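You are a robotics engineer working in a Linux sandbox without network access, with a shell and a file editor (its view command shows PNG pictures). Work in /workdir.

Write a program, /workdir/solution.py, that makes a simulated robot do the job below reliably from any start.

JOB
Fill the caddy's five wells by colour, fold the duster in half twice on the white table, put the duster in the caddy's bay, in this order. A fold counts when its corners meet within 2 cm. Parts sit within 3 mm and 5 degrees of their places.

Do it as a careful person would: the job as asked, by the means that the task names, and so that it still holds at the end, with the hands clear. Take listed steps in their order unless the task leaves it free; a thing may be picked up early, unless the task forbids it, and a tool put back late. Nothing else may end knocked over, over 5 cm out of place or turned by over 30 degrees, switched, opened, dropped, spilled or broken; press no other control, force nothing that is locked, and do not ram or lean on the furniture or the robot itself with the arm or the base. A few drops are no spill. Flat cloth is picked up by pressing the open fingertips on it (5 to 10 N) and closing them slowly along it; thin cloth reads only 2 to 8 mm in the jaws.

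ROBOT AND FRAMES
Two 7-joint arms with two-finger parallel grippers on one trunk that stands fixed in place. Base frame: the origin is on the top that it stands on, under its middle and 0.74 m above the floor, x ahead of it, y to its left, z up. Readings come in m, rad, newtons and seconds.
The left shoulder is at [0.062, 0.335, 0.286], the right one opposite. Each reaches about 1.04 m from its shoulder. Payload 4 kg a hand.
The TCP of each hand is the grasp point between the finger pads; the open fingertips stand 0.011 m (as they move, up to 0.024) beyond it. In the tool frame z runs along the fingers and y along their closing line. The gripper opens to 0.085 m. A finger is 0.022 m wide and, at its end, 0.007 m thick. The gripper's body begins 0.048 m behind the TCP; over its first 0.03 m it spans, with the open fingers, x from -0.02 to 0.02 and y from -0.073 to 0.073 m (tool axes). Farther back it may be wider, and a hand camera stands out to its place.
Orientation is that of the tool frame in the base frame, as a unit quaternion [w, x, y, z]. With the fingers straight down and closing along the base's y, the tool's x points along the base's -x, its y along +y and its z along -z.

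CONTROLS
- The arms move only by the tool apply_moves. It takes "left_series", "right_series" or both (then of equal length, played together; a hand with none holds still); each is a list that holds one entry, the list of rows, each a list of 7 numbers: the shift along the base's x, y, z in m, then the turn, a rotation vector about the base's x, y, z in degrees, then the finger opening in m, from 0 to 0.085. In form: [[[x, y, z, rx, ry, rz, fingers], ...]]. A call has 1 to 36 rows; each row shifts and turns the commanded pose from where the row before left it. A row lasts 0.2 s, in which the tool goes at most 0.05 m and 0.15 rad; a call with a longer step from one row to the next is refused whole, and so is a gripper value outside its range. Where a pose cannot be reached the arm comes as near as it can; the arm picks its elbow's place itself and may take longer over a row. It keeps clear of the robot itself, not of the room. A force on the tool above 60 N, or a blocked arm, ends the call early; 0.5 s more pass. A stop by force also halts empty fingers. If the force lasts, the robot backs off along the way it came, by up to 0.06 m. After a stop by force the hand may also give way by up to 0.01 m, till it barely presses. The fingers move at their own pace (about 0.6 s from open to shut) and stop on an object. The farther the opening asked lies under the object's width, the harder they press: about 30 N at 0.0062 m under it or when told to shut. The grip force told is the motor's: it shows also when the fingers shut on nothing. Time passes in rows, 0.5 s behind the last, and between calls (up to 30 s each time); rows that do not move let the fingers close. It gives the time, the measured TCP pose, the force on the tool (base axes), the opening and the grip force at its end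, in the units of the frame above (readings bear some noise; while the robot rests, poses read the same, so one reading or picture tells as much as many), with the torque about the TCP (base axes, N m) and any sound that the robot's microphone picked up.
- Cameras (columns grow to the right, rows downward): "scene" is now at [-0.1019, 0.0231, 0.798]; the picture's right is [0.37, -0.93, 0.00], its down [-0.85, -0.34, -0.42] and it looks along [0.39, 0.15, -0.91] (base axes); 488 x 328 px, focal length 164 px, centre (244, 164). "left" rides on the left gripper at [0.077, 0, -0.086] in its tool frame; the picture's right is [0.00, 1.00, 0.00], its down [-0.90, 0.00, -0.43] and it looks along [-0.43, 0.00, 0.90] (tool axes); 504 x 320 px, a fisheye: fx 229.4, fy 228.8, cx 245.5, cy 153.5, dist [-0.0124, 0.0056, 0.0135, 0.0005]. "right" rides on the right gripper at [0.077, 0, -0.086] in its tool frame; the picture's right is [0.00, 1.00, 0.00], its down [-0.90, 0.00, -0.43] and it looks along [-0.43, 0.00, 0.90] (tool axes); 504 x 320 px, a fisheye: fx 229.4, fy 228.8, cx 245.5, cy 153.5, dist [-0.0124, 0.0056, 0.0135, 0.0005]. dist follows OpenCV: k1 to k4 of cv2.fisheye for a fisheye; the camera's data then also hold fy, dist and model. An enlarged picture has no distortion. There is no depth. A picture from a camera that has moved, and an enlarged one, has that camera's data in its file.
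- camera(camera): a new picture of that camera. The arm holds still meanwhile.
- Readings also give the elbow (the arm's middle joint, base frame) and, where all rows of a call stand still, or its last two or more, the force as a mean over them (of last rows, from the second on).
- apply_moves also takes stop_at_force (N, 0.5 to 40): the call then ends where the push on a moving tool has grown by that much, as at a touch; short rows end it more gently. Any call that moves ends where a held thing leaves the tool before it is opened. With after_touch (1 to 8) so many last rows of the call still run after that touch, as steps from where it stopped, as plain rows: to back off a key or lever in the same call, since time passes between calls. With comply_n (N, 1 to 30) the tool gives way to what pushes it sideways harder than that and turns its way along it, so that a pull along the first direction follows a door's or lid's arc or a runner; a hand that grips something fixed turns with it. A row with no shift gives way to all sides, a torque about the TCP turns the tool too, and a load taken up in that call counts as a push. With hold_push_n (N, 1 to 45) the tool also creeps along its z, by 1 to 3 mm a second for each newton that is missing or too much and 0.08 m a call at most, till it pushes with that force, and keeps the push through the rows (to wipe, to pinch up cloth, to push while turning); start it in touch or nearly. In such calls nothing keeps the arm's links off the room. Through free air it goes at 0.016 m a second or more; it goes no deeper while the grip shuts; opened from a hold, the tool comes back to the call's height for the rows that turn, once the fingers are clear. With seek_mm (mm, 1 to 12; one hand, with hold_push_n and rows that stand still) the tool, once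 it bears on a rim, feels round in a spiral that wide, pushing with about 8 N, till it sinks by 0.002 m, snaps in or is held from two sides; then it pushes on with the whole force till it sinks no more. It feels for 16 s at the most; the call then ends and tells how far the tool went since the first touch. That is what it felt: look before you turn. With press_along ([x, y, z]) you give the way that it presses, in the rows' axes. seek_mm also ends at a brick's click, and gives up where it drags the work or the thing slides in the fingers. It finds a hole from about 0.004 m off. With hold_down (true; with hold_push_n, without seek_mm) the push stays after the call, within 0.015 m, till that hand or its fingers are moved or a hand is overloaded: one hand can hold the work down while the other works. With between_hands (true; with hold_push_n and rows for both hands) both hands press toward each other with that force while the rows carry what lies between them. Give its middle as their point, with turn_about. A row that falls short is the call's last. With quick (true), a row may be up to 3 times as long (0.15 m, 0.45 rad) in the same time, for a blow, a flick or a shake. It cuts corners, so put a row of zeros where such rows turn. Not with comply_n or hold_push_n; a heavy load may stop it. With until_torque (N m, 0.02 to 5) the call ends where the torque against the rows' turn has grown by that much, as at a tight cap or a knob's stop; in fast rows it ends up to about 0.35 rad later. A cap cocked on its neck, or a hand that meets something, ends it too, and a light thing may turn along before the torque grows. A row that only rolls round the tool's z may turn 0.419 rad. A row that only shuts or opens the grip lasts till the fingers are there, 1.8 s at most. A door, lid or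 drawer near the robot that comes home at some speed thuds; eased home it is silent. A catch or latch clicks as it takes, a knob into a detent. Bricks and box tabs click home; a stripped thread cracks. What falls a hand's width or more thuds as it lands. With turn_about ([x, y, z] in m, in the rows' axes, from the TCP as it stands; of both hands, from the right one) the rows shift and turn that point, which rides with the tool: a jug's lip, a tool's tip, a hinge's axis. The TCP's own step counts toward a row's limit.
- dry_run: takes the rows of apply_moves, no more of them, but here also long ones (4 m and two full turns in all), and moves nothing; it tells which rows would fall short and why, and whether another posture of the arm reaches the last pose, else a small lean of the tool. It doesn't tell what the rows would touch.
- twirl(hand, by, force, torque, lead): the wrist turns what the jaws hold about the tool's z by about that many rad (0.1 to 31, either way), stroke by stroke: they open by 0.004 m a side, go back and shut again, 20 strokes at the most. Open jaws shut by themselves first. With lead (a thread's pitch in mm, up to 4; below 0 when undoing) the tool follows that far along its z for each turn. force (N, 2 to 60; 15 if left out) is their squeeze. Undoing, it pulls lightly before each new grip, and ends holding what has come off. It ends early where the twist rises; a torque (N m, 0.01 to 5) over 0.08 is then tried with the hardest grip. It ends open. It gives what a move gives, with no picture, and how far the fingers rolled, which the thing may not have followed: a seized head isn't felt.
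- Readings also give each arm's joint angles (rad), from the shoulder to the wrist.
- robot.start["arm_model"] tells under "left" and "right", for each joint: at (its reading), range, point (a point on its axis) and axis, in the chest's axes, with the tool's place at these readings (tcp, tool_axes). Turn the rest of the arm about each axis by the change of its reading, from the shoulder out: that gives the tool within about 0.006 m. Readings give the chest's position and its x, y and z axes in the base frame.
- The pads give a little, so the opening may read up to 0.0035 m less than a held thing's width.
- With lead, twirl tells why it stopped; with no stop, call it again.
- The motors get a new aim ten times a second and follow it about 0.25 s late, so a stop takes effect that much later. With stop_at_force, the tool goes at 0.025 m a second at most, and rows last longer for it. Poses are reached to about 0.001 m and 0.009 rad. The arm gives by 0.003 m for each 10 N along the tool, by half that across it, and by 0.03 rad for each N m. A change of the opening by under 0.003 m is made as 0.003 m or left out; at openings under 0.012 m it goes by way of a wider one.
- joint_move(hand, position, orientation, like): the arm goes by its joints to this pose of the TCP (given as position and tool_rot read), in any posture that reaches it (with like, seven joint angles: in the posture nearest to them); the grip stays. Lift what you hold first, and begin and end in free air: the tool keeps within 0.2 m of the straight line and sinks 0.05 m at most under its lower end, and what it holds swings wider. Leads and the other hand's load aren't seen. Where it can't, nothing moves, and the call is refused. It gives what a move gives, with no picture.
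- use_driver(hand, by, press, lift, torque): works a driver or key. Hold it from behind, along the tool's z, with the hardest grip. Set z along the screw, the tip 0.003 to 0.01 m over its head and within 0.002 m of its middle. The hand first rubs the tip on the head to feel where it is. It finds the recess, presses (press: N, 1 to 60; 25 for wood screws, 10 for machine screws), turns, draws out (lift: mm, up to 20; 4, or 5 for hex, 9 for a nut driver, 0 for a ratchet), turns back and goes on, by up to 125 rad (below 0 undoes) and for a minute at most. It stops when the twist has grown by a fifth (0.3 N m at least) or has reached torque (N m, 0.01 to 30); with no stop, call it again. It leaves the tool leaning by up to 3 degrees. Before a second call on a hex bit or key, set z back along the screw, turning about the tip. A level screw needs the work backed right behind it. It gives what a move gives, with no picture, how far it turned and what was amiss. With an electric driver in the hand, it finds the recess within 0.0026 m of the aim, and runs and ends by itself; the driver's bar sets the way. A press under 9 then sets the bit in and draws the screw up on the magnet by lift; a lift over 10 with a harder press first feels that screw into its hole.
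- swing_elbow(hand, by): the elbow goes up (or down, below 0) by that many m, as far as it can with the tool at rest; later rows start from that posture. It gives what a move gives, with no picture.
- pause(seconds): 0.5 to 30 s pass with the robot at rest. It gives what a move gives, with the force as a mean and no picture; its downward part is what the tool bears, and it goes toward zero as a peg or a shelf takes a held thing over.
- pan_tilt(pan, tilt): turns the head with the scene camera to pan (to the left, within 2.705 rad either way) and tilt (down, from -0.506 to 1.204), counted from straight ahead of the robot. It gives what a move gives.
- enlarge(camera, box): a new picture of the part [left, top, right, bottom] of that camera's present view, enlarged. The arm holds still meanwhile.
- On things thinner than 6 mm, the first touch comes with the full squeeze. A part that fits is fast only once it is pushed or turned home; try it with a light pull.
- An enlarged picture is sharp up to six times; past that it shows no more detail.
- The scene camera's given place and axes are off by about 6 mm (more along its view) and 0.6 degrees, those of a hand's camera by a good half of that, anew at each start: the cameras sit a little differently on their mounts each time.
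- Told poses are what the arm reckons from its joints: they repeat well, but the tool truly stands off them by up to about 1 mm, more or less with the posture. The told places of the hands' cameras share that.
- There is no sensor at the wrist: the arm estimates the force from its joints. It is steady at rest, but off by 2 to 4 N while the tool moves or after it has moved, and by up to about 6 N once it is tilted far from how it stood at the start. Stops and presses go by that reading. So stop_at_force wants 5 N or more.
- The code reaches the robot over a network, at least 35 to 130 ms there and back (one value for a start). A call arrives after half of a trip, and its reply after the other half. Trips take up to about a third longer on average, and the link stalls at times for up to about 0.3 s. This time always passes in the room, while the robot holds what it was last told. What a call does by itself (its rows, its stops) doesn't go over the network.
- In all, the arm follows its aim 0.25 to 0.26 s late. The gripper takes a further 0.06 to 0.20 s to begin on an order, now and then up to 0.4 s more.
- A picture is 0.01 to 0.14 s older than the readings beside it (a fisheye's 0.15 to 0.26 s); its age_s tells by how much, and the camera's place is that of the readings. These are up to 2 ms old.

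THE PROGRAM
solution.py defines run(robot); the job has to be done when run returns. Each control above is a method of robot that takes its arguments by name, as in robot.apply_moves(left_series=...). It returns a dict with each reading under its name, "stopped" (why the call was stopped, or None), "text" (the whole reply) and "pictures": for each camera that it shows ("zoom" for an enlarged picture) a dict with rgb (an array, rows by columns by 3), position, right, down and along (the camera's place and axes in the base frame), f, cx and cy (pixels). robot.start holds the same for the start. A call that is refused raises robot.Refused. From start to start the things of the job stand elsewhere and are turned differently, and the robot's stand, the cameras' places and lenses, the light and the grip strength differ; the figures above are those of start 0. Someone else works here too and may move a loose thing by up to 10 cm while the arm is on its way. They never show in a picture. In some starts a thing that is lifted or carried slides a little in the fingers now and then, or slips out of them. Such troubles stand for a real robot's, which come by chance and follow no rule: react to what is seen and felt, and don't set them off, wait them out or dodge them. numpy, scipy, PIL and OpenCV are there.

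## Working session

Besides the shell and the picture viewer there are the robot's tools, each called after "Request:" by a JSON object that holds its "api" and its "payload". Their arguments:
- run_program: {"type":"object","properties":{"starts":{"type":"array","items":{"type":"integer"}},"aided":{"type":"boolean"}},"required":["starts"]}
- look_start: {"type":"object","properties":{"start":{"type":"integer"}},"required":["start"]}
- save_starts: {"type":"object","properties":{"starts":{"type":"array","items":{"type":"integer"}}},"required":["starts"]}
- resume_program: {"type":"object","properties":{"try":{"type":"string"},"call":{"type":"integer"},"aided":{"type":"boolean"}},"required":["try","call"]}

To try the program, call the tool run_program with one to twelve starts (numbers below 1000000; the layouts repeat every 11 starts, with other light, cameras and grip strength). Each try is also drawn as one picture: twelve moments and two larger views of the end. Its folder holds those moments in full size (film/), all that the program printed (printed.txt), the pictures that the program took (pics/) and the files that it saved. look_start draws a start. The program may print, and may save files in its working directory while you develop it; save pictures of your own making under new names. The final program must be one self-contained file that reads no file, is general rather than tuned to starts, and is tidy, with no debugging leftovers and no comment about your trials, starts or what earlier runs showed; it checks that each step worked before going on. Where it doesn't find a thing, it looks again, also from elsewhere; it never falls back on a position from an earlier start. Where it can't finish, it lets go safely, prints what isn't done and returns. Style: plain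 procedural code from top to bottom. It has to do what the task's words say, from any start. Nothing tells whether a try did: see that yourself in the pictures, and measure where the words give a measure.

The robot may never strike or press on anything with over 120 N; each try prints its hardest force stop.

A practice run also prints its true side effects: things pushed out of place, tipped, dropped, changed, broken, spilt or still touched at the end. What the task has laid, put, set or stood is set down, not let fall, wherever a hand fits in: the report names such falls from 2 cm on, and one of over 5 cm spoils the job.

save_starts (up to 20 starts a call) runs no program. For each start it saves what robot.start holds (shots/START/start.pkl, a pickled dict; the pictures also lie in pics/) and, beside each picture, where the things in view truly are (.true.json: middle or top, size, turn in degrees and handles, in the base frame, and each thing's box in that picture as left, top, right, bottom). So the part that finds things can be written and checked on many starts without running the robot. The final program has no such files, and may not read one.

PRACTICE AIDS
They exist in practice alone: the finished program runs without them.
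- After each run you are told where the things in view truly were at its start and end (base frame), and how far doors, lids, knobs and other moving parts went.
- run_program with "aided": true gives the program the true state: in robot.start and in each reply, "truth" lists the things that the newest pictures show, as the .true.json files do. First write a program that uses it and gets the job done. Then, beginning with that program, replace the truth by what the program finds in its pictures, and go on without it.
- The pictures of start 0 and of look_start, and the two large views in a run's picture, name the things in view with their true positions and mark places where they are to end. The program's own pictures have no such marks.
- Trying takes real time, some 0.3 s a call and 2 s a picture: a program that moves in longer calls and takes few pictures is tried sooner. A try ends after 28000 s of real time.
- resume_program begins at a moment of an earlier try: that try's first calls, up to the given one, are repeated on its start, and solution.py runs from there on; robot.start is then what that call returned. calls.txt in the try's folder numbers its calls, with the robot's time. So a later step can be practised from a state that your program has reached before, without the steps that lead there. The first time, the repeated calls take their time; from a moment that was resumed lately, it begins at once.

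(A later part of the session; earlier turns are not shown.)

```bash
cd /workdir && wc -l src/*.py dev/hook.py && cat build.sh && cat src/a_head.py src/b_arm.py
```

```text
    50 src/a_head.py
   402 src/b_arm.py
   161 src/c_see.py
   106 src/d_table.py
   299 src/e_find.py
   433 src/f_wells.py
   237 src/g_duster.py
   340 src/h_cloth.py
   365 src/i_fold.py
    46 src/z_run.py
    77 dev/hook.py
  2516 total
#!/bin/bash
cd /workdir; cat src/*.py $@ dev/hook.py > solution.py; python3 -m py_compile solution.py && wc -l solution.py
"""Fill the caddy's wells by colour, spread and fold the duster, lay it in the caddy's bay."""
import collections
import itertools

import cv2
import numpy as np
from scipy import ndimage, optimize
from scipy.spatial.transform import Rotation

HANDS = ("left", "right")
OPEN = 0.085
UP = np.array([0.0, 0.0, 1.0])

# What the program knows at the moment: the robot, its last readings and what it has seen.
S = {}


class Stuck(Exception):
    """A step that cannot be finished."""


def unit(v):
    v = np.asarray(v, float)
    return v / (np.linalg.norm(v) + 1e-12)


def wrap(deg):
    return (deg + 180.0) % 360.0 - 180.0


def heading(v):
    return np.degrees(np.arctan2(v[1], v[0]))


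def toward(deg):
    return np.array([np.cos(np.radians(deg)), np.sin(np.radians(deg))])


def turned(points, turn):
    return points @ np.array([toward(turn), toward(turn + 90)])


def at(xy, z):
    return np.array([xy[0], xy[1], z], float)


def other(hand):
    return HANDS[1 - HANDS.index(hand)]


# ---------------------------------------------------------------- arms
# A pose is [x, y, z, yaw, lean, side, opening]: the camera's side of the tool faces the heading
# yaw, the wrist leans that way by lean and sideways by side (degrees). Yaw is not wrapped, so that
# it also tells how the wrist is wound.

UPPER_ARM, FOREARM, WRIST_TO_TCP = 0.421, 0.314, 0.3095
CELL = 0.01
MAP_X, MAP_Y = np.arange(-0.3, 0.85, CELL), np.arange(-0.95, 0.96, CELL)
MAP = np.dstack(np.meshgrid(MAP_X, MAP_Y, indexing="ij"))
POST = [([0.01, 0, 0], [0.01, 0, 0.09], 0.05), ([0, 0, 0.1], [-0.08, 0, 0.7], 0.035)]


def make_pose(xy, z, yaw, lean=0.0, side=0.0, opening=OPEN):
    return np.array([xy[0], xy[1], z, yaw, lean, side, opening], float)


def changed(pose, shift=(0, 0, 0), z=None, opening=None):
    new = pose.copy()
    new[:len(shift)] += shift
    if z is not None:
        new[2] = z
    if opening is not None:
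        new[6] = opening
    return new


def axes_of(pose):
    return Rotation.from_euler("ZYX", pose[..., 3:6], degrees=True).as_matrix() * [1.0, -1.0, -1.0]


def tipping(way, angle):
    """The turn that tips an upright tool so that its wrist leads along way."""
    return Rotation.from_rotvec(np.cross(UP, at(way, 0)) * np.radians(angle)).as_matrix()


def oriented(pose, axes):
    """The pose with the tool's axes replaced, its yaw wound as before."""
    yaw, lean, side = Rotation.from_matrix(axes * [1, -1, -1]).as_euler("ZYX", degrees=True)
    return make_pose(pose, pose[2], pose[3] + wrap(yaw - pose[3]), lean, side, pose[6])


def wrist_of(pose):
    return pose[..., :3] - WRIST_TO_TCP * axes_of(pose)[..., 2]


def bearing(hand, pose):
    """Heading of the wrist as seen from the shoulder."""
    return heading(wrist_of(pose) - S["shoulder"][hand])


def wound(hand, pose):
    """The same pose with the yaw at which the wrist is wound least."""
    new = pose.copy()
    new[3] = bearing(hand, pose) + wrap(pose[3] - bearing(hand, pose))
    return new


def measured_axes(hand):
    w, x, y, z = S["now"][hand + "_tool_rot"]
    return Rotation.from_quat([x, y, z, w]).as_matrix()


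def measured(hand):
    """The pose that the readings give, with the opening last asked."""
    pose = oriented(S["aim"][hand], measured_axes(hand))
    pose[:3] = S["now"][hand + "_position"]
    return pose


def resync(hand):
    """Takes the aim from the readings and the winding from the last joint."""
    pose = measured(hand)
    roll = np.degrees(S["now"][hand + "_joint angles"][6]) * (-1 if hand == "left" else 1)
    expected = bearing(hand, pose) + roll
    pose[3] = expected + wrap(pose[3] - expected)
    S["aim"][hand] = pose


def posture(hand, poses):
    """Elbow, wrist and the room left to the joint limits (below 0: out of reach), elbow up."""
    poses = np.atleast_2d(poses)
    shoulder, axes, wrist = S["shoulder"][hand], axes_of(poses), wrist_of(poses)
    span = wrist - shoulder
    length, flat = np.linalg.norm(span, axis=1), np.hypot(span[:, 0], span[:, 1])
    cosine = (UPPER_ARM ** 2 + length ** 2 - FOREARM ** 2) / (2 * UPPER_ARM * length)
    rise = np.arctan2(span[:, 2], flat) + np.arccos(np.clip(cosine, -1, 1))
    out = span * [1, 1, 0] / flat[:, None]
    elbow = shoulder + UPPER_ARM * (out * np.cos(rise)[:, None] + UP * np.sin(rise)[:, None])
    forearm = (wrist - elbow) / FOREARM
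    bent = np.arccos(np.clip(np.sum(forearm * axes[:, :, 2], axis=1), -1, 1))
    hinge = np.cross(forearm, axes[:, :, 2])
    outward = np.cross(axes[:, :, 2], hinge)
    roll = np.degrees(np.arctan2(np.sum(outward * axes[:, :, 1], axis=1), np.sum(outward * axes[:, :, 0], axis=1)))
    nominal = poses[:, 3] - heading(span.T)
    roll = np.radians(nominal + wrap(roll - nominal))
    room = np.min([(length - 0.255) * 5, (0.715 - length) * 5, (flat - 0.12) * 5, 1.97 - bent, bent - 0.2,
                   2.85 - np.abs(roll)], axis=0)
    return elbow, wrist, room


def tool_balls(opening):
    """Balls (x, y, z, radius in the tool frame) that cover the fingers, the gripper and its camera."""
    finger, knuckle = opening / 2 + 0.004, 0.035 + opening * 0.25
    balls = [(0, s * finger, z, 0.011) for s in (-1, 1) for z in (0.012, -0.005)]
    balls += [(0, s * (finger + 0.008), -0.028, 0.015) for s in (-1, 1)]
    balls += [(0, s * knuckle, z, 0.02) for s in (-1, 0, 1) for z in (-0.068, -0.09)]
    balls += [(0.08, s * 0.012, -0.098, 0.024) for s in (-1, 1)] + [(0.05, 0, -0.13, 0.03)]
    balls += [(0, 0, z, 0.045) for z in (-0.12, -0.17, -0.22, -0.27, -0.31)]
    return np.array(balls)


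def to_segment(points, a, b):
    a, b = np.asarray(a, float), np.asarray(b, float)
    along = np.sum((points - a) * (b - a), axis=-1) / (np.sum((b - a) ** 2, axis=-1) + 1e-12)
    return np.linalg.norm(points - a - np.clip(along, 0, 1)[..., None] * (b - a), axis=-1)


def balls_at(poses, load=0.0):
    """The tool's balls at poses; load is how far something in the jaws hangs below the TCP."""
    poses = np.atleast_2d(poses)
    balls = tool_balls(poses[:, 6].max())
    centres = poses[:, None, :3] + np.einsum("nij,kj->nki", axes_of(poses), balls[:, :3])
    radii = balls[:, 3]
    if load:
        centres = np.concatenate([centres, poses[:, None, :3] - UP * (load - 0.02)], axis=1)
        radii = np.append(radii, 0.02)
    return centres, radii


def gap_to_robot(hand, poses, load=0.0):
    """For each pose, the arm's gap to the post, the arms' feet and its own upper arm."""
    centres, radii = balls_at(poses, load)
    elbow, wrist, _ = posture(hand, poses)
    shoulder = S["shoulder"][hand]
    parts = POST + [(s * [1, 1, 0], s, 0.052) for s in S["shoulder"].values()]
    gaps = [(to_segment(centres, a, b) - r - radii).min(1) for a, b, r in parts]
    gaps.append((to_segment(centres, shoulder, elbow[:, None]) - 0.05 - radii).min(1))
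    links = np.concatenate([np.linspace(elbow, wrist, 6), np.linspace(elbow, shoulder, 6)])
    gaps += [to_segment(links, a, b).min(0) - r - 0.05 for a, b, r in POST]
    return np.min(gaps, axis=0)


def gap_between(poses):
    """The gap between the two arms, for each of the poses of both."""
    arms = []
    for hand in HANDS:
        centres, radii = balls_at(poses[hand])
        elbow, wrist, _ = posture(hand, poses[hand])
        links = np.concatenate([np.linspace(elbow, wrist, 6), np.linspace(elbow, S["shoulder"][hand], 7)])
        arms.append((np.concatenate([centres, links.transpose(1, 0, 2)], axis=1), np.append(radii, [0.05] * 13)))
    (a, a_radii), (b, b_radii) = arms
    return (np.linalg.norm(a[:, :, None] - b[:, None], axis=3) - a_radii[:, None] - b_radii).min((1, 2))


def beside_things(poses, things, load):
    """The tool's balls, the things (x, y, radius, height) near them and the level gaps between them."""
    centres, radii = balls_at(poses, load)
    flat = centres[..., :2].reshape(-1, 2)
    things = np.vstack([things, [9, 9, 0, 0]])
    near = np.all((things[:, :2] > flat.min(0) - 0.12) & (things[:, :2] < flat.max(0) + 0.12), axis=1)
    things = things[near | (things[:, 0] == 9)]
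    beside = np.hypot(centres[:, :, None, 0] - things[:, 0], centres[:, :, None, 1] - things[:, 1]) - things[:, 2]
    return centres, radii, things, np.maximum(beside, 0)


def gap_to_things(poses, things, load=0.0):
    """Least gap between the tool at poses and things."""
    centres, radii, things, beside = beside_things(poses, things, load)
    return (np.hypot(beside, np.maximum(centres[:, :, None, 2] - things[:, 3], 0)) - radii[:, None]).min()


def gap_to_table(poses):
    """Least height over the table of the gripper's body, its camera and the wrist."""
    centres, radii = balls_at(poses)
    return (centres[:, 6:, 2] - radii[6:]).min()


def lowest_clear(poses, things, load, margins):
    """For each pose, the lowest z at which the tool passes over the things with the margin."""
    centres, radii, things, beside = beside_things(poses, things, load)
    over = (radii[None, :, None] + margins[:, None, None]) ** 2 - beside ** 2
    needed = np.where(over > 0, things[:, 3] + np.sqrt(np.maximum(over, 0)), -1).max(2)
    return (needed - centres[..., 2]).max(1) + poses[:, 2]


def fits(hand, poses, things, room=0.02, gap=0.01):
    """Whether the arm reaches all the poses without touching anything."""
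    return (posture(hand, poses)[2].min() > room and gap_to_robot(hand, poses).min() > gap
            and gap_to_things(poses, things) > gap)


def line(start, end, step=0.04, turn=7.5):
    """Poses a row apart from start (left out) to end; the opening is set at once."""
    angle = np.degrees(Rotation.from_matrix(axes_of(start).T @ axes_of(end)).magnitude())
    angle = max(angle, np.abs(end - start)[3:6].max())
    count = max(1, int(np.ceil(max(np.linalg.norm((end - start)[:3]) / step, angle / turn) - 1e-6)))
    poses = np.linspace(start, end, count + 1)[1:]
    poses[:, 6] = end[6]
    return poses


def through(start, stops, step=0.04):
    stops = [start] + list(stops)
    return np.concatenate([line(a, b, step) for a, b in zip(stops, stops[1:])])


def together(start, stops, step=0.02):
    """Poses a row apart for the hands in stops, which reach each stop at the same time."""
    paths = {hand: [] for hand in stops[0]}
    for stop in stops:
        count = max(len(line(start[hand], stop[hand], step)) for hand in paths)
        for hand in paths:
            paths[hand].append(np.linspace(changed(start[hand], opening=stop[hand][6]), stop[hand], count + 1)[1:])
        start = stop
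    return {hand: np.concatenate(parts) for hand, parts in paths.items()}


def paced(poses, step, turn=0.135):
    """The way through poses (the first one left out), cut into rows of equal effort."""
    axes = axes_of(poses)
    turns = Rotation.from_matrix(axes[1:] @ axes[:-1].transpose(0, 2, 1)).magnitude()
    effort = np.maximum(np.linalg.norm(np.diff(poses[:, :3], axis=0), axis=1) / step, turns / turn)
    effort = np.concatenate([[0], np.cumsum(effort + 1e-9)])
    marks = np.linspace(0, effort[-1], int(np.ceil(effort[-1])) + 1)[1:]
    rows = np.array([np.interp(marks, effort, column) for column in poses.T]).T
    rows[:, 6] = poses[-1, 6]
    return rows


def rows_of(start, poses):
    chain = np.vstack([start, poses])
    axes = axes_of(chain)
    turns = Rotation.from_matrix(axes[1:] @ axes[:-1].transpose(0, 2, 1)).as_rotvec(degrees=True)
    return np.hstack([np.diff(chain[:, :3], axis=0), turns, np.clip(chain[1:, 6:], 0, OPEN)]).tolist()


def series_of(paths, rows):
    return {hand + "_series": [rows_of(S["aim"][hand], poses[rows])] for hand, poses in paths.items()}


def padded(paths):
    """The paths made equally long by waiting at their ends, and that length."""
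    count = max(len(poses) for poses in paths.values())
    return {hand: np.vstack([poses] + [poses[-1]] * (count - len(poses))) for hand, poses in paths.items()}, count


def in_reach(paths):
    """Asks the robot whether the hands can follow the paths from where they stand."""
    paths, count = padded(paths)
    try:
        reply = S["robot"].dry_run(**series_of(paths, np.round(np.linspace(0, count - 1, min(count, 36))).astype(int)))
    except S["robot"].Refused:
        return False
    return "fall short" not in reply["text"]


def play(paths, **options):
    """Plays the poses of one or both hands; tells whether they got to the end."""
    paths, count = padded(paths)
    for part in np.array_split(np.arange(count), -(-count // 36)):
        S["now"] = S["robot"].apply_moves(**series_of(paths, part), **options)
        arrived = not S["now"]["stopped"]
        for hand, poses in paths.items():
            S["aim"][hand] = poses[part[-1]].copy()
            off = np.abs(measured(hand) - S["aim"][hand])
            missed = off[:3].max() > 0.008 or off[3:6].max() > 3
            if S["now"]["stopped"] or missed or "hold_push_n" in options:
                S["aim"][hand] = measured(hand)
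            arrived = arrived and not missed
        if not arrived:
            return False
    return True


def move(hand, *stops, step=0.04, **options):
    return play({hand: through(S["aim"][hand], stops, step)}, **options)


def move_together(*stops, step=0.02, **options):
    return play(together(S["aim"], stops, step), **options)


def grip(hand, opening):
    return move(hand, changed(S["aim"][hand], opening=opening))


def width(hand):
    return S["now"][hand + "_width"]


def rest(seconds=0.5):
    S["now"] = S["robot"].pause(seconds=seconds)


def route(hand, start, goal, shape, things, load, least):
    """A clear way round the shoulder, as low as may be, or None; shape bends it and twists the tool."""
    shoulder = S["shoulder"][hand][:2]
    a, b = start[:2] - shoulder, goal[:2] - shoulder
    t = np.linspace(0, 1, 31)
    bump = np.sin(np.pi * t)
    radius = np.linalg.norm(a) * (1 - t) + np.linalg.norm(b) * t + bump * (shape[0] * (1 - t) + shape[1] * t)
    poses = np.linspace(start, goal, len(t))
    poses[:, :2] = shoulder + radius[:, None] * toward(heading(a) * (1 - t) + heading(b) * t).T
    poses[:, 3] += bump * shape[2]
    poses[:, 6] = max(start[6], goal[6], width(hand))
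    ease = np.minimum(1, 5 * bump)
    z = np.maximum(lowest_clear(poses, things, load, 0.003 + 0.019 * ease), least)
    z[[0, -1]] = np.maximum(z[[0, -1]], [start[2], goal[2]])
    run = np.concatenate([[0], np.cumsum(np.linalg.norm(np.diff(poses[:, :2], axis=0), axis=1))])
    for _ in range(12):
        poses[:, 2] = (ndimage.maximum_filter1d(z, 3) - np.abs(run[:, None] - run) * (1.0 if load else 0.4)).max(1)
        if poses[:, 2].max() > 0.5:
            return None
        tight = (posture(hand, poses)[2] < 0.03 * ease - 0.03) | (gap_to_robot(hand, poses, load) < 0.022 * ease - 0.01)
        if not tight[1:-1].any():
            apart = gap_between({hand: poses, other(hand): S["aim"][other(hand)]}) > 0.025 * ease - 0.01
            return np.vstack([start, poses, goal]) if apart[1:-1].all() else None
        z = np.where(tight, poses[:, 2] + 0.025, z)
    return None


def travel(hand, goal, load=0.0, least=0.1, step=0.042, things=None):
    """Takes the hand to goal by a clear way; a load is kept low over open table. Tells if it got there."""
    start = S["aim"][hand]
    things = obstacles() if things is None else things
    far = np.linalg.norm(goal[:2] - start[:2]) > 0.1
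    bends = (0.0, -0.14, -0.07, 0.07, 0.14) if load and far else (0.0,)
    ways = []
    for shapes in (itertools.product(bends, bends, (0, -50, 50) if load and far else (0,)),
                   ((b, b, twist) for b in (0.0, -0.08, 0.08, 0.16) for twist in (0, -45, 45))):
        for shape in shapes:
            poses = route(hand, start, goal, shape, things, load, least)
            if poses is not None:
                poses = paced(poses, step, 0.1 if load else 0.135)
                ways.append((len(poses) + (drop_risk(poses, load) if load else 0), poses))
        if ways and (load or min(way[1][:, 2].max() for way in ways) < max(start[2], goal[2]) + 0.08):
            break
    for _, poses in sorted(ways, key=lambda way: way[0])[:5]:
        if in_reach({hand: poses}):
            return play({hand: poses})
    return False


def travel_together(goals, least, things):
    """Takes the hands to their goals, at the same time where their ways allow it. Tells if they got there."""
    ways = {hand: route(hand, S["aim"][hand], goal, (0, 0, 0), things, 0.0, least) for hand, goal in goals.items()}
    if len(ways) == 2 and all(poses is not None for poses in ways.values()):
        paths = padded({hand: paced(poses, 0.042) for hand, poses in ways.items()})[0]
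        if gap_between(paths).min() > 0.008 and in_reach(paths):
            return play(paths)
    left_over = [hand for hand, goal in goals.items() if not travel(hand, goal, least=least, things=things)]
    return all(travel(hand, goals[hand], least=least, things=things) for hand in left_over)


def parked(hand):
    s = 1 if hand == "left" else -1
    return make_pose(S["shoulder"][hand][:2] + 0.3 * toward(60 * s), 0.38, 75 * s, -10, opening=S["aim"][hand][6])


def unwind(hand):
    """Parks the arm by its joints, elbow up and wrist unwound; tells whether that could be done."""
    goal, s = parked(hand), -1 if hand == "left" else 1
    x, y, z, w = Rotation.from_matrix(axes_of(goal)).as_quat()
    first = s * np.radians(bearing(hand, goal))
    try:
        S["now"] = S["robot"].joint_move(hand=hand, position=goal[:3].tolist(), orientation=[w, x, y, z],
                                         like=[first, 0.2, 0, 1.5, 0, 1.4, s * np.radians(goal[3]) - first])
    except S["robot"].Refused:
        return False
    resync(hand)
    return True


def raise_elbow(hand):
    """Swings the elbow up again where it has wandered off to the side."""
    if np.linalg.norm(posture(hand, S["aim"][hand])[0][0] - S["now"][hand + "_elbow"]) > 0.06:
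        trace("elbow", hand, posture(hand, S["aim"][hand])[0][0], S["now"][hand + "_elbow"])
        try:
            S["now"] = S["robot"].swing_elbow(hand=hand, by=0.3)
        except S["robot"].Refused:
            pass


def park(*hands):
    """Takes the hands up and aside, out of the head camera's view of the table's middle."""
    def away():
        return [hand for hand in hands if np.abs(S["aim"][hand] - parked(hand))[:3].max() > 0.01]

    for hand in away():
        raise_elbow(hand)
    travel_together({hand: parked(hand) for hand in away()}, 0.14, obstacles())
    for hand in away():
        now = S["aim"][hand]
        trace("hard to park", hand, now)
        move(hand, changed(now, z=max(now[2], 0.4)), changed(now, (min(0, 0.38 - now[0]), 0), z=0.41))
        if not travel(hand, parked(hand)) and not unwind(hand):
            raise Stuck(f"the {hand} arm can't get out of the way")
    for hand in hands:
        joints = S["now"][hand + "_joint angles"]
        if not -0.35 < joints[1] < 0.1 or abs(joints[4]) > 1:
            trace("unwind", hand, joints, unwind(hand), S["now"][hand + "_joint angles"])
```

```bash
cd /workdir && cat src/c_see.py src/d_table.py src/g_duster.py
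```

```text
# ---------------------------------------------------------------- cameras and colours

HUES = {"purple": 262, "yellow": 49, "green": 130, "red": 0, "blue": 220, "orange": 25}
HUE_SPREAD = {"purple": 22, "yellow": 12, "green": 35, "red": 12, "blue": 18, "orange": 14}


def camera_pose(pic):
    """Place and axes (rows: right, down, along) of a picture's camera, with its mount's correction."""
    axes = np.array([pic["right"], pic["down"], pic["along"]], float)
    fix = S["mount"][pic["camera"]]
    return pic["position"] + fix[:3] @ axes, Rotation.from_rotvec(fix[3:]).as_matrix() @ axes


def bend(pic, theta):
    k = pic["dist"]
    t2 = theta * theta
    return theta * (1 + t2 * (k[0] + t2 * (k[1] + t2 * (k[2] + t2 * k[3]))))


def project(pic, points):
    """Pixels (column, row) of points given in the base frame."""
    place, axes = pic["pose"]
    c = (np.asarray(points, float) - place) @ axes.T
    if pic.get("model") == "fisheye":
        r = np.hypot(c[..., 0], c[..., 1]) + 1e-12
        scale = bend(pic, np.minimum(np.arctan2(r, c[..., 2]), 1.5)) / r
    else:
        scale = 1 / np.maximum(c[..., 2], 1e-6)
    return c[..., :2] * scale[..., None] * [pic["f"], pic.get("fy", pic["f"])] + pic["middle"]


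def rays(pic, pixels):
    """Unit directions in the base frame of the lines of sight through pixels."""
    m = (np.asarray(pixels, float) - pic["middle"]) / [pic["f"], pic.get("fy", pic["f"])]
    r = np.linalg.norm(m, axis=-1) + 1e-12
    theta = np.arctan(r)
    if pic.get("model") == "fisheye":
        theta = r.copy()
        for _ in range(6):
            theta = theta * r / bend(pic, theta)
    d = np.concatenate([m * (np.sin(theta) / r)[..., None], np.cos(theta)[..., None]], axis=-1)
    return d @ pic["pose"][1]


def on_level(pic, pixels, z):
    """Where the lines of sight through pixels meet the level z."""
    d, place = rays(pic, pixels), pic["pose"][0]
    return place + d * ((z - place[2]) / np.minimum(d[..., 2], -1e-3))[..., None]


def sample(image, pixels, outside=0.0):
    return ndimage.map_coordinates(image, [pixels[..., 1], pixels[..., 0]], order=1, cval=outside)


def prepare(pic, camera):
    """Adds to a picture its corrected pose and its white-balanced hue, saturation and value."""
    pic = dict(pic, camera=camera, middle=np.array([pic["cx"], pic["cy"]]) - 0.5)
    pic["pose"] = camera_pose(pic)
    rgb = cv2.GaussianBlur(pic["rgb"].astype(np.float32), (0, 0), 0.6) + 1
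    top = rgb.max(2)
    pale = 1 - rgb.min(2) / top < 0.25
    if camera not in S["white"] and pale.sum() > 500:
        white = np.median(rgb[pale & (top >= np.percentile(top[pale], 60))], axis=0)
        S["white"][camera] = white / white.mean()
    pic["balanced"] = (rgb / S["white"].get(camera, 1.0) / 255).astype(np.float32)
    pic["hsv"] = cv2.cvtColor(pic["balanced"], cv2.COLOR_RGB2HSV)
    return pic


def colour_map(pic, colour):
    """How much each pixel is of the colour, from 0 to 1."""
    if colour not in pic:
        h, s, v = np.moveaxis(pic["hsv"], 2, 0)
        near = np.clip(2.5 * (1.2 - np.abs(wrap(h - HUES[colour])) / HUE_SPREAD[colour]), 0, 1)
        pale = {"orange": 0.42, "yellow": 0.3, "green": 0.1}.get(colour, 0.17)
        dark = 0.14 if colour == "yellow" else 0.06
        pic[colour] = near * np.clip((s - pale) / 0.17, 0, 1) * np.clip((v - dark) / 0.06, 0, 1)
    return pic[colour]


def look(camera, points=None):
    """A new picture; with points, an enlarged one of the part of the view that holds them."""
    if points is None:
        return prepare(S["robot"].camera(camera=camera)["pictures"][camera], camera)
    lens = S["lens"][camera]
    place, axes = camera_pose(lens)
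    if camera != "scene":
        turn = measured_axes(camera) @ lens["tool"].T
        place, axes = S["now"][camera + "_position"] + turn @ (place - lens["tcp"]), axes @ turn.T
    pixels = project(dict(lens, pose=(place, axes)), np.reshape(points, (-1, 3)))
    size = np.array(lens["rgb"].shape[1::-1])
    low, high = np.clip(pixels.min(0), 0, size - 40), np.clip(pixels.max(0), 40, size)
    middle, half = (low + high) / 2, np.maximum(high - low, 40) / 2
    box = np.concatenate([np.maximum(middle - half, 0), np.minimum(middle + half, size)])
    reply = S["robot"].enlarge(camera=camera, box=[int(round(edge)) for edge in box])
    return prepare(reply["pictures"]["zoom"], camera)


def around(xy, reach, low=0.0, high=0.0):
    """Points on the rims of an upright cylinder."""
    ring = np.asarray(xy)[:2] + reach * toward(np.arange(0, 360, 15)).T
    return np.array([at(p, z) for z in (low, high) for p in ring])


def from_above(pic, image, places, z=0.0, outside=0.0):
    """What image shows at places (an array of x, y) on the level z."""
    points = np.concatenate([places, np.full(places.shape[:-1] + (1,), z)], axis=-1)
    return sample(image, project(pic, points), outside)


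def square(middle, reach, cell):
    steps = np.arange(-reach, reach + cell / 2, cell)
    return np.dstack(np.meshgrid(middle[0] + steps, middle[1] + steps, indexing="ij"))


def climb(score, start, steps):
    """The parameters near start at which score is highest."""
    start, steps = np.asarray(start, float), np.asarray(steps, float)
    simplex = np.vstack([np.zeros(len(start)), np.eye(len(start))])
    best = optimize.minimize(lambda u: -score(start + u * steps), simplex[0], method="Nelder-Mead",
                             options={"initial_simplex": simplex, "xatol": 0.02, "fatol": 1e-3})
    return start + best.x * steps, -best.fun


def calibrate(camera, sightings):
    """Corrects a camera's mount from sightings (picture, pixel, key, z, place or None)."""
    keys = sorted({key for _, _, key, _, place in sightings if place is None})
    first = [next(on_level(p, pixel, z)[:2] for p, pixel, k, z, _ in sightings if k == key) for key in keys]
    prior = np.array([0.006] * 3 + [0.01] * 3) * (1.0 if camera == "scene" else 0.6)

    def misses(u):
        S["mount"][camera] = u[:6]
        out = [u[:6] / prior]
        for pic, pixel, key, z, place in sightings:
            pic["pose"] = camera_pose(pic)
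            place = u[6:].reshape(-1, 2)[keys.index(key)] if place is None else place
            out.append((on_level(pic, pixel, z)[:2] - place) / 0.0007)
        return np.concatenate(out)

    start = np.concatenate([S["mount"][camera]] + first)
    best = optimize.least_squares(misses, start, loss="soft_l1" if keys else "cauchy", f_scale=3.0, x_scale=0.001).x
    misses(best)
    return dict(zip(keys, best[6:].reshape(-1, 2)))


def view(hand, target, distance, slant, turns):
    """Brings the hand's camera to look at target, slant off the vertical, from the first turn that fits."""
    outward = heading(np.asarray(target[:2]) - S["shoulder"][hand][:2])
    for turn in turns:
        pose = make_pose((0, 0), 0, outward + turn, slant - 18.0)
        eye = target + distance * at(toward(pose[3]) * np.sin(np.radians(slant)), np.cos(np.radians(slant)))
        pose[:3] = eye - axes_of(pose) @ [0.077, 0, -0.086]
        pose = wound(hand, pose)
        if fits(hand, pose, obstacles(), gap=0.02):
            park(other(hand))
            if travel(hand, pose):
                rest()
                return True
    return False


# ---------------------------------------------------------------- the table and what stands on it

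LEAFLET = (0.42, 0.134, 0.265)  # the length of its sloping face, how far back the top edge is, and how high


def obstacles(but=None, duster=True):
    """What the tools have to keep clear of, as rows (x, y, radius, height)."""
    rows = [S["tall"], S["heap"]] if duster else [S["tall"]]
    if S["wells"]:
        rows.append(bay_walls())
    for part in PARTS:
        colour = part["colour"]
        if colour in S["wells"]:
            top = WELL_FLOOR + part["height"] if colour in S["filled"] else WELL_TOP
            rows.append([[*S["wells"][colour], part["radius"] + 0.005, top]])
        if colour in S["loose"] and colour != but:
            foot, axis = S["loose"][colour]
            top = part["height"] if axis[2] > 0.7 else 2 * part["radius"]
            rows.append([[*(foot + axis * part["height"] * t)[:2], part["radius"], top] for t in (0, 0.5, 1)])
    return np.vstack(rows)


def robot_feet():
    """Where the post and the arms stand on the table, as rows (x, y, radius)."""
    return np.array([[0.01, 0, 0.055]] + [[*shoulder[:2], 0.07] for shoulder in S["shoulder"].values()])


def note_heap(pic):
    """Notes where the duster lies, as a thing to keep clear of."""
    cells = MAP[::2, ::2]
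    seen = from_above(pic, colour_map(pic, "orange"), cells, 0.025) > 0.5
    places = cells[seen & (cells[..., 0] > -0.1) & (cells[..., 0] < 0.55) & (np.abs(cells[..., 1]) < 0.45)]
    S["heap"] = np.column_stack([places, np.full(len(places), 0.012), np.full(len(places), 0.075)])


def on_leaflet(stands, spots):
    """Points of the leaflet's face for its stands (x, y, heading); spots are (across, up), 0 to 1 on the face."""
    stands = np.atleast_2d(stands)
    front = toward(stands[:, 2]).T[:, None]
    across, up = spots[:, :1] - 0.5, spots[:, 1:]
    flat = stands[:, None, :2] + front * LEAFLET[1] * (0.5 - up) + front[..., ::-1] * [-1, 1] * LEAFLET[0] * across
    return np.concatenate([flat, np.broadcast_to(LEAFLET[2] * up, flat.shape[:2] + (1,))], axis=2)


def find_leaflet(pic, value):
    """Where the leaflet stands (x, y, the heading of its face), by its print and then by its outline."""
    paper = ndimage.grey_closing(value, 9)
    plain = ndimage.minimum_filter(pic["hsv"][..., 1], 9) < 0.13
    printed = (paper - value > 0.1 * paper) & (paper > 0.78) & plain & (ndimage.maximum_filter(colour_map(pic, "orange"), 7) < 0.3)
    dense = np.clip(ndimage.uniform_filter(printed.astype(float), 11) / 0.15, 0, 1)
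    inside = np.array(list(itertools.product(np.linspace(0.06, 0.94, 7), np.linspace(0.1, 0.9, 4))))
    rim = np.array([spot for t in np.linspace(0.04, 0.96, 16) for spot in ((t, 0), (t, 1), (0, t), (1, t))])
    outward = ((rim == 1) * 1.0 - (rim == 0)) / [LEAFLET[0], LEAFLET[2]]

    def shown(image, stands, spots):
        return sample(image, project(pic, on_leaflet(stands, spots)))

    def edges(stand):
        steps = [shown(value, stand, rim + outward * d) for d in (-0.004, 0.004)]
        return np.sqrt(np.minimum(np.abs(steps[0] - steps[1]), 0.25)).mean()

    stands = np.array([(x, y, turn + 180 * (x > 0.2)) for x in np.arange(-0.25, 0.56, 0.02)
                       for y in np.arange(-0.7, 0.71, 0.03) for turn in range(-56, 57, 8)])
    scores = shown(dense, stands, inside).mean(1) - shown(dense, stands, (rim + 0.04 * outward)[::5]).mean(1)
    rough = stands[np.argmax(scores)]
    near = rough + list(itertools.product(np.arange(-0.03, 0.031, 0.006), np.arange(-0.04, 0.041, 0.008), range(-8, 9, 2)))
    stand, clear = climb(edges, max(near, key=edges), [0.003, 0.004, 1])
    trace("leaflet", rough, scores.max(), stand, clear)
    return stand if scores.max() > 0.35 else None


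def survey_table(pic):
    """Finds the table's far edge, a wall behind it if there is one, and the standing leaflet."""
    pic["pose"] = camera_pose(pic)
    note_heap(pic)
    places = np.dstack(np.meshgrid(np.arange(0.1, 0.85, 0.0025), np.arange(-0.25, 0.25, 0.0025), indexing="ij"))
    x = places[..., 0]
    saturation, value = (from_above(pic, pic["hsv"][..., k], places) for k in (1, 2))
    white = np.median(value[(x < 0.35) & (saturation < 0.15)])
    duster = (from_above(pic, colour_map(pic, "orange"), places) > 0.3) & (x < 0.4)
    top = ((saturation < 0.15) & (value > 0.7 * white) | duster).mean(1)
    S["edge"] = x[np.argmax((top < 0.4) & (x[:, 0] > 0.3)), 0] - 0.005

    board = ndimage.grey_closing(value, 9)
    wall = (board - value > 0.13 * board)[(x > S["edge"] + 0.1) & (value > 0)].mean() > 0.03
    rows = [[S["edge"] + 0.015, y, 0.015, 1.0] for y in np.arange(-0.9, 0.9, 0.02)] if wall else []
    S["wall"], S["leaflet"] = wall, find_leaflet(pic, pic["hsv"][..., 2] / white)
    if S["leaflet"] is not None:
        spots = np.array(list(itertools.product(np.linspace(0, 1, 22), np.linspace(-0.04, 1, 14))))
        spots = np.vstack([spots, [(t, up) for t in np.linspace(0, 1, 22) for up in (1.2, 1.4)]])
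        rows += [[x, y, 0.006, min(z + 0.02, 0.275)] for x, y, z in on_leaflet(S["leaflet"], spots)[0]]
    S["tall"] = np.reshape(rows, (-1, 4))
    trace("table", S["edge"], wall)


def drop_risk(poses, load):
    """What a slip on this way would cost: falls from high up, near an edge or onto other things."""
    xy = poses[:, :2]
    things = obstacles()
    things = np.vstack([things[things[:, 3] < 0.5, :3], robot_feet() + [0, 0, 0.06]])
    beside = (np.linalg.norm(xy[:, None] - things[:, :2], axis=2) - things[:, 2]).min(1)
    brink = 0 if S["wall"] else np.clip((xy[:, 0] - S["edge"] + 0.14) / 0.1, 0, 2) ** 2
    fall = poses[:, 2] - load
    return np.sum(fall * 25 + np.clip(1 - beside / 0.06, 0, 1) * 3 + brink * (2 + fall * 60))


# ---------------------------------------------------------------- seeing the duster

SIDE = 0.309
FINE = 0.001
PACE = 0.002  # from one point of a stretch of hem to the next


def left_of(way):
    return np.array([-way[1], way[0]])


def duster_patch(pic, places, z):
    """Which of the places belong to the largest orange patch on the table."""
    orange = (from_above(pic, colour_map(pic, "orange"), places, z) > 0.5) & (places[..., 0] < S["edge"] + 0.01)
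    labels, count = ndimage.label(orange)
    if not count:
        return orange
    return ndimage.binary_fill_holes(labels == 1 + np.argmax(np.bincount(labels[orange])[1:]))


def map_duster(pic, spots, z):
    """What the picture shows round the spots, seen from above: places, the duster's patch and its shade."""
    low, high = spots.min(0) - 0.04, spots.max(0) + 0.04
    places = np.dstack(np.meshgrid(np.arange(low[0], high[0], FINE), np.arange(low[1], high[1], FINE), indexing="ij"))
    shade = np.log(from_above(pic, pic["balanced"][..., 1], places, z, 1.0) + 0.02).astype(np.float32)
    seen = {"pic": pic, "places": places, "patch": duster_patch(pic, places, z), "shade": shade}
    return dict(seen, corners=find_corners(seen))


def see_duster(z=0.002):
    """Maps the duster with the head's camera, or with a hand's where that can't see it."""
    for hand, place in [("scene", None)] + [(h, (0.2, y)) for y in (0, 0.3, -0.3) for h in HANDS]:
        if hand == "scene" or view(hand, at(place, 0), 0.45, 10, (0, 40, -40)):
            wide = look(hand, [[x, y, 0] for x in (-0.15, 0.65) for y in (-0.6, 0.6)] if hand == "scene" else None)
            spots = MAP[duster_patch(wide, MAP, z)]
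            if len(spots) > 50:
                close = look(hand, [around(spot, 0.03, z, z) for spot in spots[::5]])
                return map_duster(close, spots, z)
    raise Stuck("the duster was not found on the table")


def nudged(image, shift):
    """The map as seen shift (in cells) further on."""
    return cv2.warpAffine(image, np.array([[1, 0, -shift[1]], [0, 1, -shift[0]]], float), image.shape[::-1],
                          borderMode=cv2.BORDER_REPLICATE)


def along_line(image, way, first, last):
    """The map's mean from first to last cells along way."""
    steps = np.arange(first, last + 1, 2)
    return sum(nudged(image, way * step) for step in steps) / len(steps)


def read_map(seen, image, spots):
    return ndimage.map_coordinates(image, np.moveaxis((spots - seen["places"][0, 0]) / FINE, -1, 0), order=1, mode="nearest")


def free_depth(seen, tip, inward):
    """How far in from a corner's tip the cloth lies smooth."""
    depths = np.arange(0.018, 0.08, 0.002)
    spots = tip + depths[:, None, None] * inward + np.linspace(-0.006, 0.006, 5)[:, None] * left_of(inward)
    shade = read_map(seen, ndimage.gaussian_filter(seen["shade"], 1.5), spots)
    rough = ((np.abs(shade - np.median(shade[:4])) > 0.2) | (read_map(seen, seen["patch"] * 1.0, spots) < 0.5)).any(1)
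    return depths[np.argmax(rough)] if rough.any() else depths[-1]


def find_corners(seen):
    """The duster's corners that show, where two dark hems end at a right angle, the clearest first."""
    shade, patch = ndimage.gaussian_filter(seen["shade"], 0.8), seen["patch"].astype(np.float32)
    turns = np.arange(0, 360, 10)
    arms = np.zeros((2, len(turns)) + patch.shape, np.float32)
    for k, turn in enumerate(turns):
        way = toward(turn)
        across = left_of(way) * 5.5
        inner, outer = nudged(shade, across) - shade, nudged(shade, -across) - shade
        hem = np.clip(np.minimum(np.minimum(inner, outer + 0.08), 0.95 - inner) / 0.28, 0, 1) * patch * nudged(patch, across)
        for side, sign in enumerate((1, -1)):
            beyond = along_line(hem, sign * way, -15, -7)
            arms[side, (k + side * 18) % 36] = along_line(hem, sign * way, 7, 25) - 0.5 * beyond
    scores = np.array([np.minimum(arms[0], np.roll(arms[1], -spread, axis=0)) - 0.04 * abs(spread - 9) for spread in (8, 9, 10)])
    best = scores.max((0, 1))
    corners = []
    for i, j in np.argwhere((best == ndimage.maximum_filter(best, 21)) & (best > 0.45)):
        spread, k = np.unravel_index(np.argmax(scores[:, :, i, j]), scores.shape[:2])
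        inward = toward(turns[k] + 40 + 5 * spread)
        tip = seen["places"][i, j] - 0.0035 * inward
        outside = np.round([i, j] + 11 * toward(heading(inward) + np.array([-110, 110, 180])).T).astype(int)
        bare = 1 - patch[tuple(np.clip(outside, 0, np.array(patch.shape) - 1).T)].mean()
        if all(np.linalg.norm(tip - corner["tip"]) > 0.01 for corner in corners):
            corners.append({"tip": tip, "inward": inward, "clear": best[i, j], "bare": bare, "depth": free_depth(seen, tip, inward)})
    return sorted(corners, key=lambda corner: -corner["clear"])


def outline_of(seen):
    """The points of the duster's outline, the way into the cloth at each, and which lie on the dark hem."""
    contours, _ = cv2.findContours(seen["patch"].astype(np.uint8), cv2.RETR_EXTERNAL, cv2.CHAIN_APPROX_NONE)
    outline = seen["places"][0, 0] + max(contours, key=len)[:, 0, ::-1] * FINE
    inward = toward(heading((np.roll(outline, -8, axis=0) - np.roll(outline, 8, axis=0)).T) + 90).T
    shades = [read_map(seen, seen["shade"], outline + depth * inward) for depth in (0.002, 0.01)]
    return outline, inward, ndimage.median_filter(shades[1] - shades[0], 9, mode="wrap") > 0.22


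def hem_runs(seen):
    """The unbroken stretches of hem on the duster's outline, anticlockwise: points, ways along, and how far in it lies smooth."""
    outline = ndimage.gaussian_filter1d(outline_of(seen)[0], 2, axis=0, mode="wrap")
    length = np.append(0, np.cumsum(np.linalg.norm(np.diff(outline, axis=0), axis=1)))
    points = np.array([np.interp(np.arange(0, length[-1], PACE), length, column) for column in outline.T]).T
    ways = toward(heading((np.roll(points, -3, axis=0) - np.roll(points, 3, axis=0)).T)).T
    spots = points + np.arange(72)[:, None, None] * FINE * left_of(ways.T).T
    shade = read_map(seen, ndimage.gaussian_filter(seen["shade"], 0.6), spots)
    step = (shade[5:11] - shade[1:7] - np.abs(shade[9:15] - shade[5:11])).max(0)
    crossed = np.median(np.abs(np.roll(shade, 1, axis=1) - np.roll(shade, -1, axis=1))[8:16], axis=0) > 0.14
    bent = np.sum(np.roll(ways, 7, axis=0) * np.roll(ways, -7, axis=0), axis=1) < 0.62
    good = ndimage.median_filter(step > 0.17, 11, mode="wrap") & ~crossed & ~bent
    rough = (np.abs(shade[12:] - shade[9:-3]) > 0.16) | (read_map(seen, seen["patch"] * 1.0, spots[12:]) < 0.5)
    free = (10 + np.where(rough.any(0), rough.argmax(0), len(rough))) * FINE
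    order = np.roll(np.arange(len(good)), -np.argmin(good))
    labels, count = ndimage.label(good[order])
    runs = [order[labels == k + 1] for k in range(count)]
    return [{"points": points[run], "ways": ways[run], "free": free[run]} for run in runs if len(run) > 20]


def four_corners(seen, hemmed=False):
    """Where the sides of a four-sided patch meet, anticlockwise: the tip and the ways to the next and the last corner.

    With hemmed, only the hem counts as a side. A corner whose sides don't show is None.
    """
    outline, inward, hem = outline_of(seen)
    box = cv2.boxPoints(cv2.minAreaRect((outline * 1000).astype(np.float32))).astype(float) / 1000
    box = box[np.argsort(heading((box - box.mean(0)).T))]
    corners = []
    for k, rough in enumerate(box):
        sides, lines = [box[k - 3] - rough, box[k - 1] - rough], []
        for side, across in (sides, sides[::-1]):
            along, off = (outline - rough) @ unit(side), (outline - rough) @ unit(across)
            near = (along > 0.025) & (along < 0.48 * np.linalg.norm(side)) & (off < 0.045) & (inward @ unit(across) > 0.9)
            points = outline[near & (hem | (not hemmed))]
            if len(points) > 0.14 * np.linalg.norm(side) / FINE:
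                fit = cv2.fitLine((points * 1000).astype(np.float32), cv2.DIST_HUBER, 0, 0.01, 0.01).ravel().astype(float)
                lines.append((fit[:2] * np.sign(fit[:2] @ side), fit[2:] / 1000))
        if len(lines) < 2 or abs(lines[0][0] @ lines[1][0]) > 0.4:
            corners.append(None)
            continue
        tip = np.linalg.solve([left_of(way) for way, _ in lines], [left_of(way) @ point for way, point in lines])
        corners.append({"tip": tip, "ways": [way for way, _ in lines]})
    return corners


def judged(seen, tip, inward):
    """The corner that belongs at tip, with how it lies: flat, rough, or hidden under the cloth."""
    near = [(np.linalg.norm(corner["tip"] - tip), corner["clear"], corner["inward"] @ inward) for corner in seen["corners"]]
    outline, _, hem = outline_of(seen)
    apart = np.linalg.norm(outline - tip, axis=1)
    if any(off < 0.012 and clear > 0.9 and square_on > 0.9 for off, clear, square_on in near):
        lies = "flat"
    elif (any(off < 0.09 and clear > 0.8 or off < 0.007 for off, clear, _ in near)
          or hem[apart < apart.min() + 0.012].mean() > 0.8):
        lies = "rough"
    else:
        lies = "hidden"
    return {"tip": tip, "inward": inward, "lies": lies}


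def sheet_corners(seen):
    """The judged corners of a duster that lies nearly open, as far as their hems show."""
    corners = four_corners(seen, hemmed=True) if share_open(seen) > 0.85 else []
    return [judged(seen, corner["tip"], unit(sum(corner["ways"]))) for corner in corners if corner]


def edge_middles(seen):
    """For each edge of a duster that lies nearly flat, its middle and the way in from there, or None.

    The middle is measured from each corner from which the hem runs smooth, with no second layer near.
    """
    outline, inward, hem = outline_of(seen)
    corners, middles = four_corners(seen, hemmed=True), []
    shade, steps = ndimage.gaussian_filter(seen["shade"], 2), np.arange(0.075, 0.246, 0.004)
    for k in range(4):
        marks = []
        for corner, side in ((corners[k], 0), (corners[k - 3], 1)):
            if corner is not None:
                way = corner["ways"][side]
                spots, across = corner["tip"] + steps[:, None] * way, left_of(way) * (1 - 2 * side)
                half = spots[steps < 0.19]
                if (read_map(seen, seen["patch"] * 1.0, spots + 0.02 * across).min() > 0.5
                        and np.linalg.norm(half[:, None] - outline[hem], axis=2).min(1).max() < 0.009
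                        and np.ptp(read_map(seen, shade, half + 0.018 * across)) < 0.3):
                    marks.append(corner["tip"] + SIDE / 2 * way)
        if not marks or np.linalg.norm(marks[0] - marks[-1]) > 0.018:
            middles.append(None)
            continue
        near = np.argsort(np.linalg.norm(outline - np.mean(marks, axis=0), axis=1))[:30]
        middles.append({"spot": outline[near].mean(0), "inward": unit(inward[near].mean(0)), "marks": len(marks)})
    return middles


def creases_of(seen):
    """The pairs of facing edge middles by which the duster can be folded, the surest first."""
    middles = edge_middles(seen)
    pairs = [(a, b) for a, b in zip(middles, middles[2:])
             if a and b and 0.28 < np.linalg.norm(a["spot"] - b["spot"]) < 0.32 and a["inward"] @ b["inward"] < -0.95]
    return sorted(pairs, key=lambda pair: abs(pair[0]["inward"][0]) - pair[0]["marks"] - pair[1]["marks"])


def sides_of(corners):
    return np.linalg.norm(np.roll(corners, -1, axis=0) - corners, axis=1)


def share_open(seen):
    return seen["patch"].sum() * (FINE / SIDE) ** 2


def unmoved(seen):
    """Whether the head's camera shows no cloth beside the place where the duster was seen."""
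    if seen["pic"]["camera"] != "scene":
        return True
    spots = seen["places"][seen["patch"]][::400]
    places = square(spots.mean(0), 0.33, 0.002)
    pic = look("scene", [around(spot, 0.07) for spot in spots])
    now, before = (from_above(p, colour_map(p, "orange"), places, 0.002) > 0.5 for p in (pic, seen["pic"]))
    value = from_above(pic, pic["hsv"][..., 2], places, 0.002)
    now &= value > 0.5 * np.median(value[before])
    new = now & ~ndimage.binary_dilation(before, iterations=2) & (places[..., 0] < S["edge"] - 0.005)
    new &= ndimage.binary_propagation(now & before, mask=now)
    trace("unmoved", new.sum(), now.sum())
    return new.sum() < 60


def folded_corners(seen, way):
    """The corners of the folded duster, anticlockwise, first the two of the side that faces way; None if it isn't four-sided."""
    corners = four_corners(seen)
    if None in corners:
        return None
    tips = np.array([corner["tip"] for corner in corners])
    return np.roll(tips, -np.argmax((tips + np.roll(tips, -1, axis=0)) @ way), axis=0)
```

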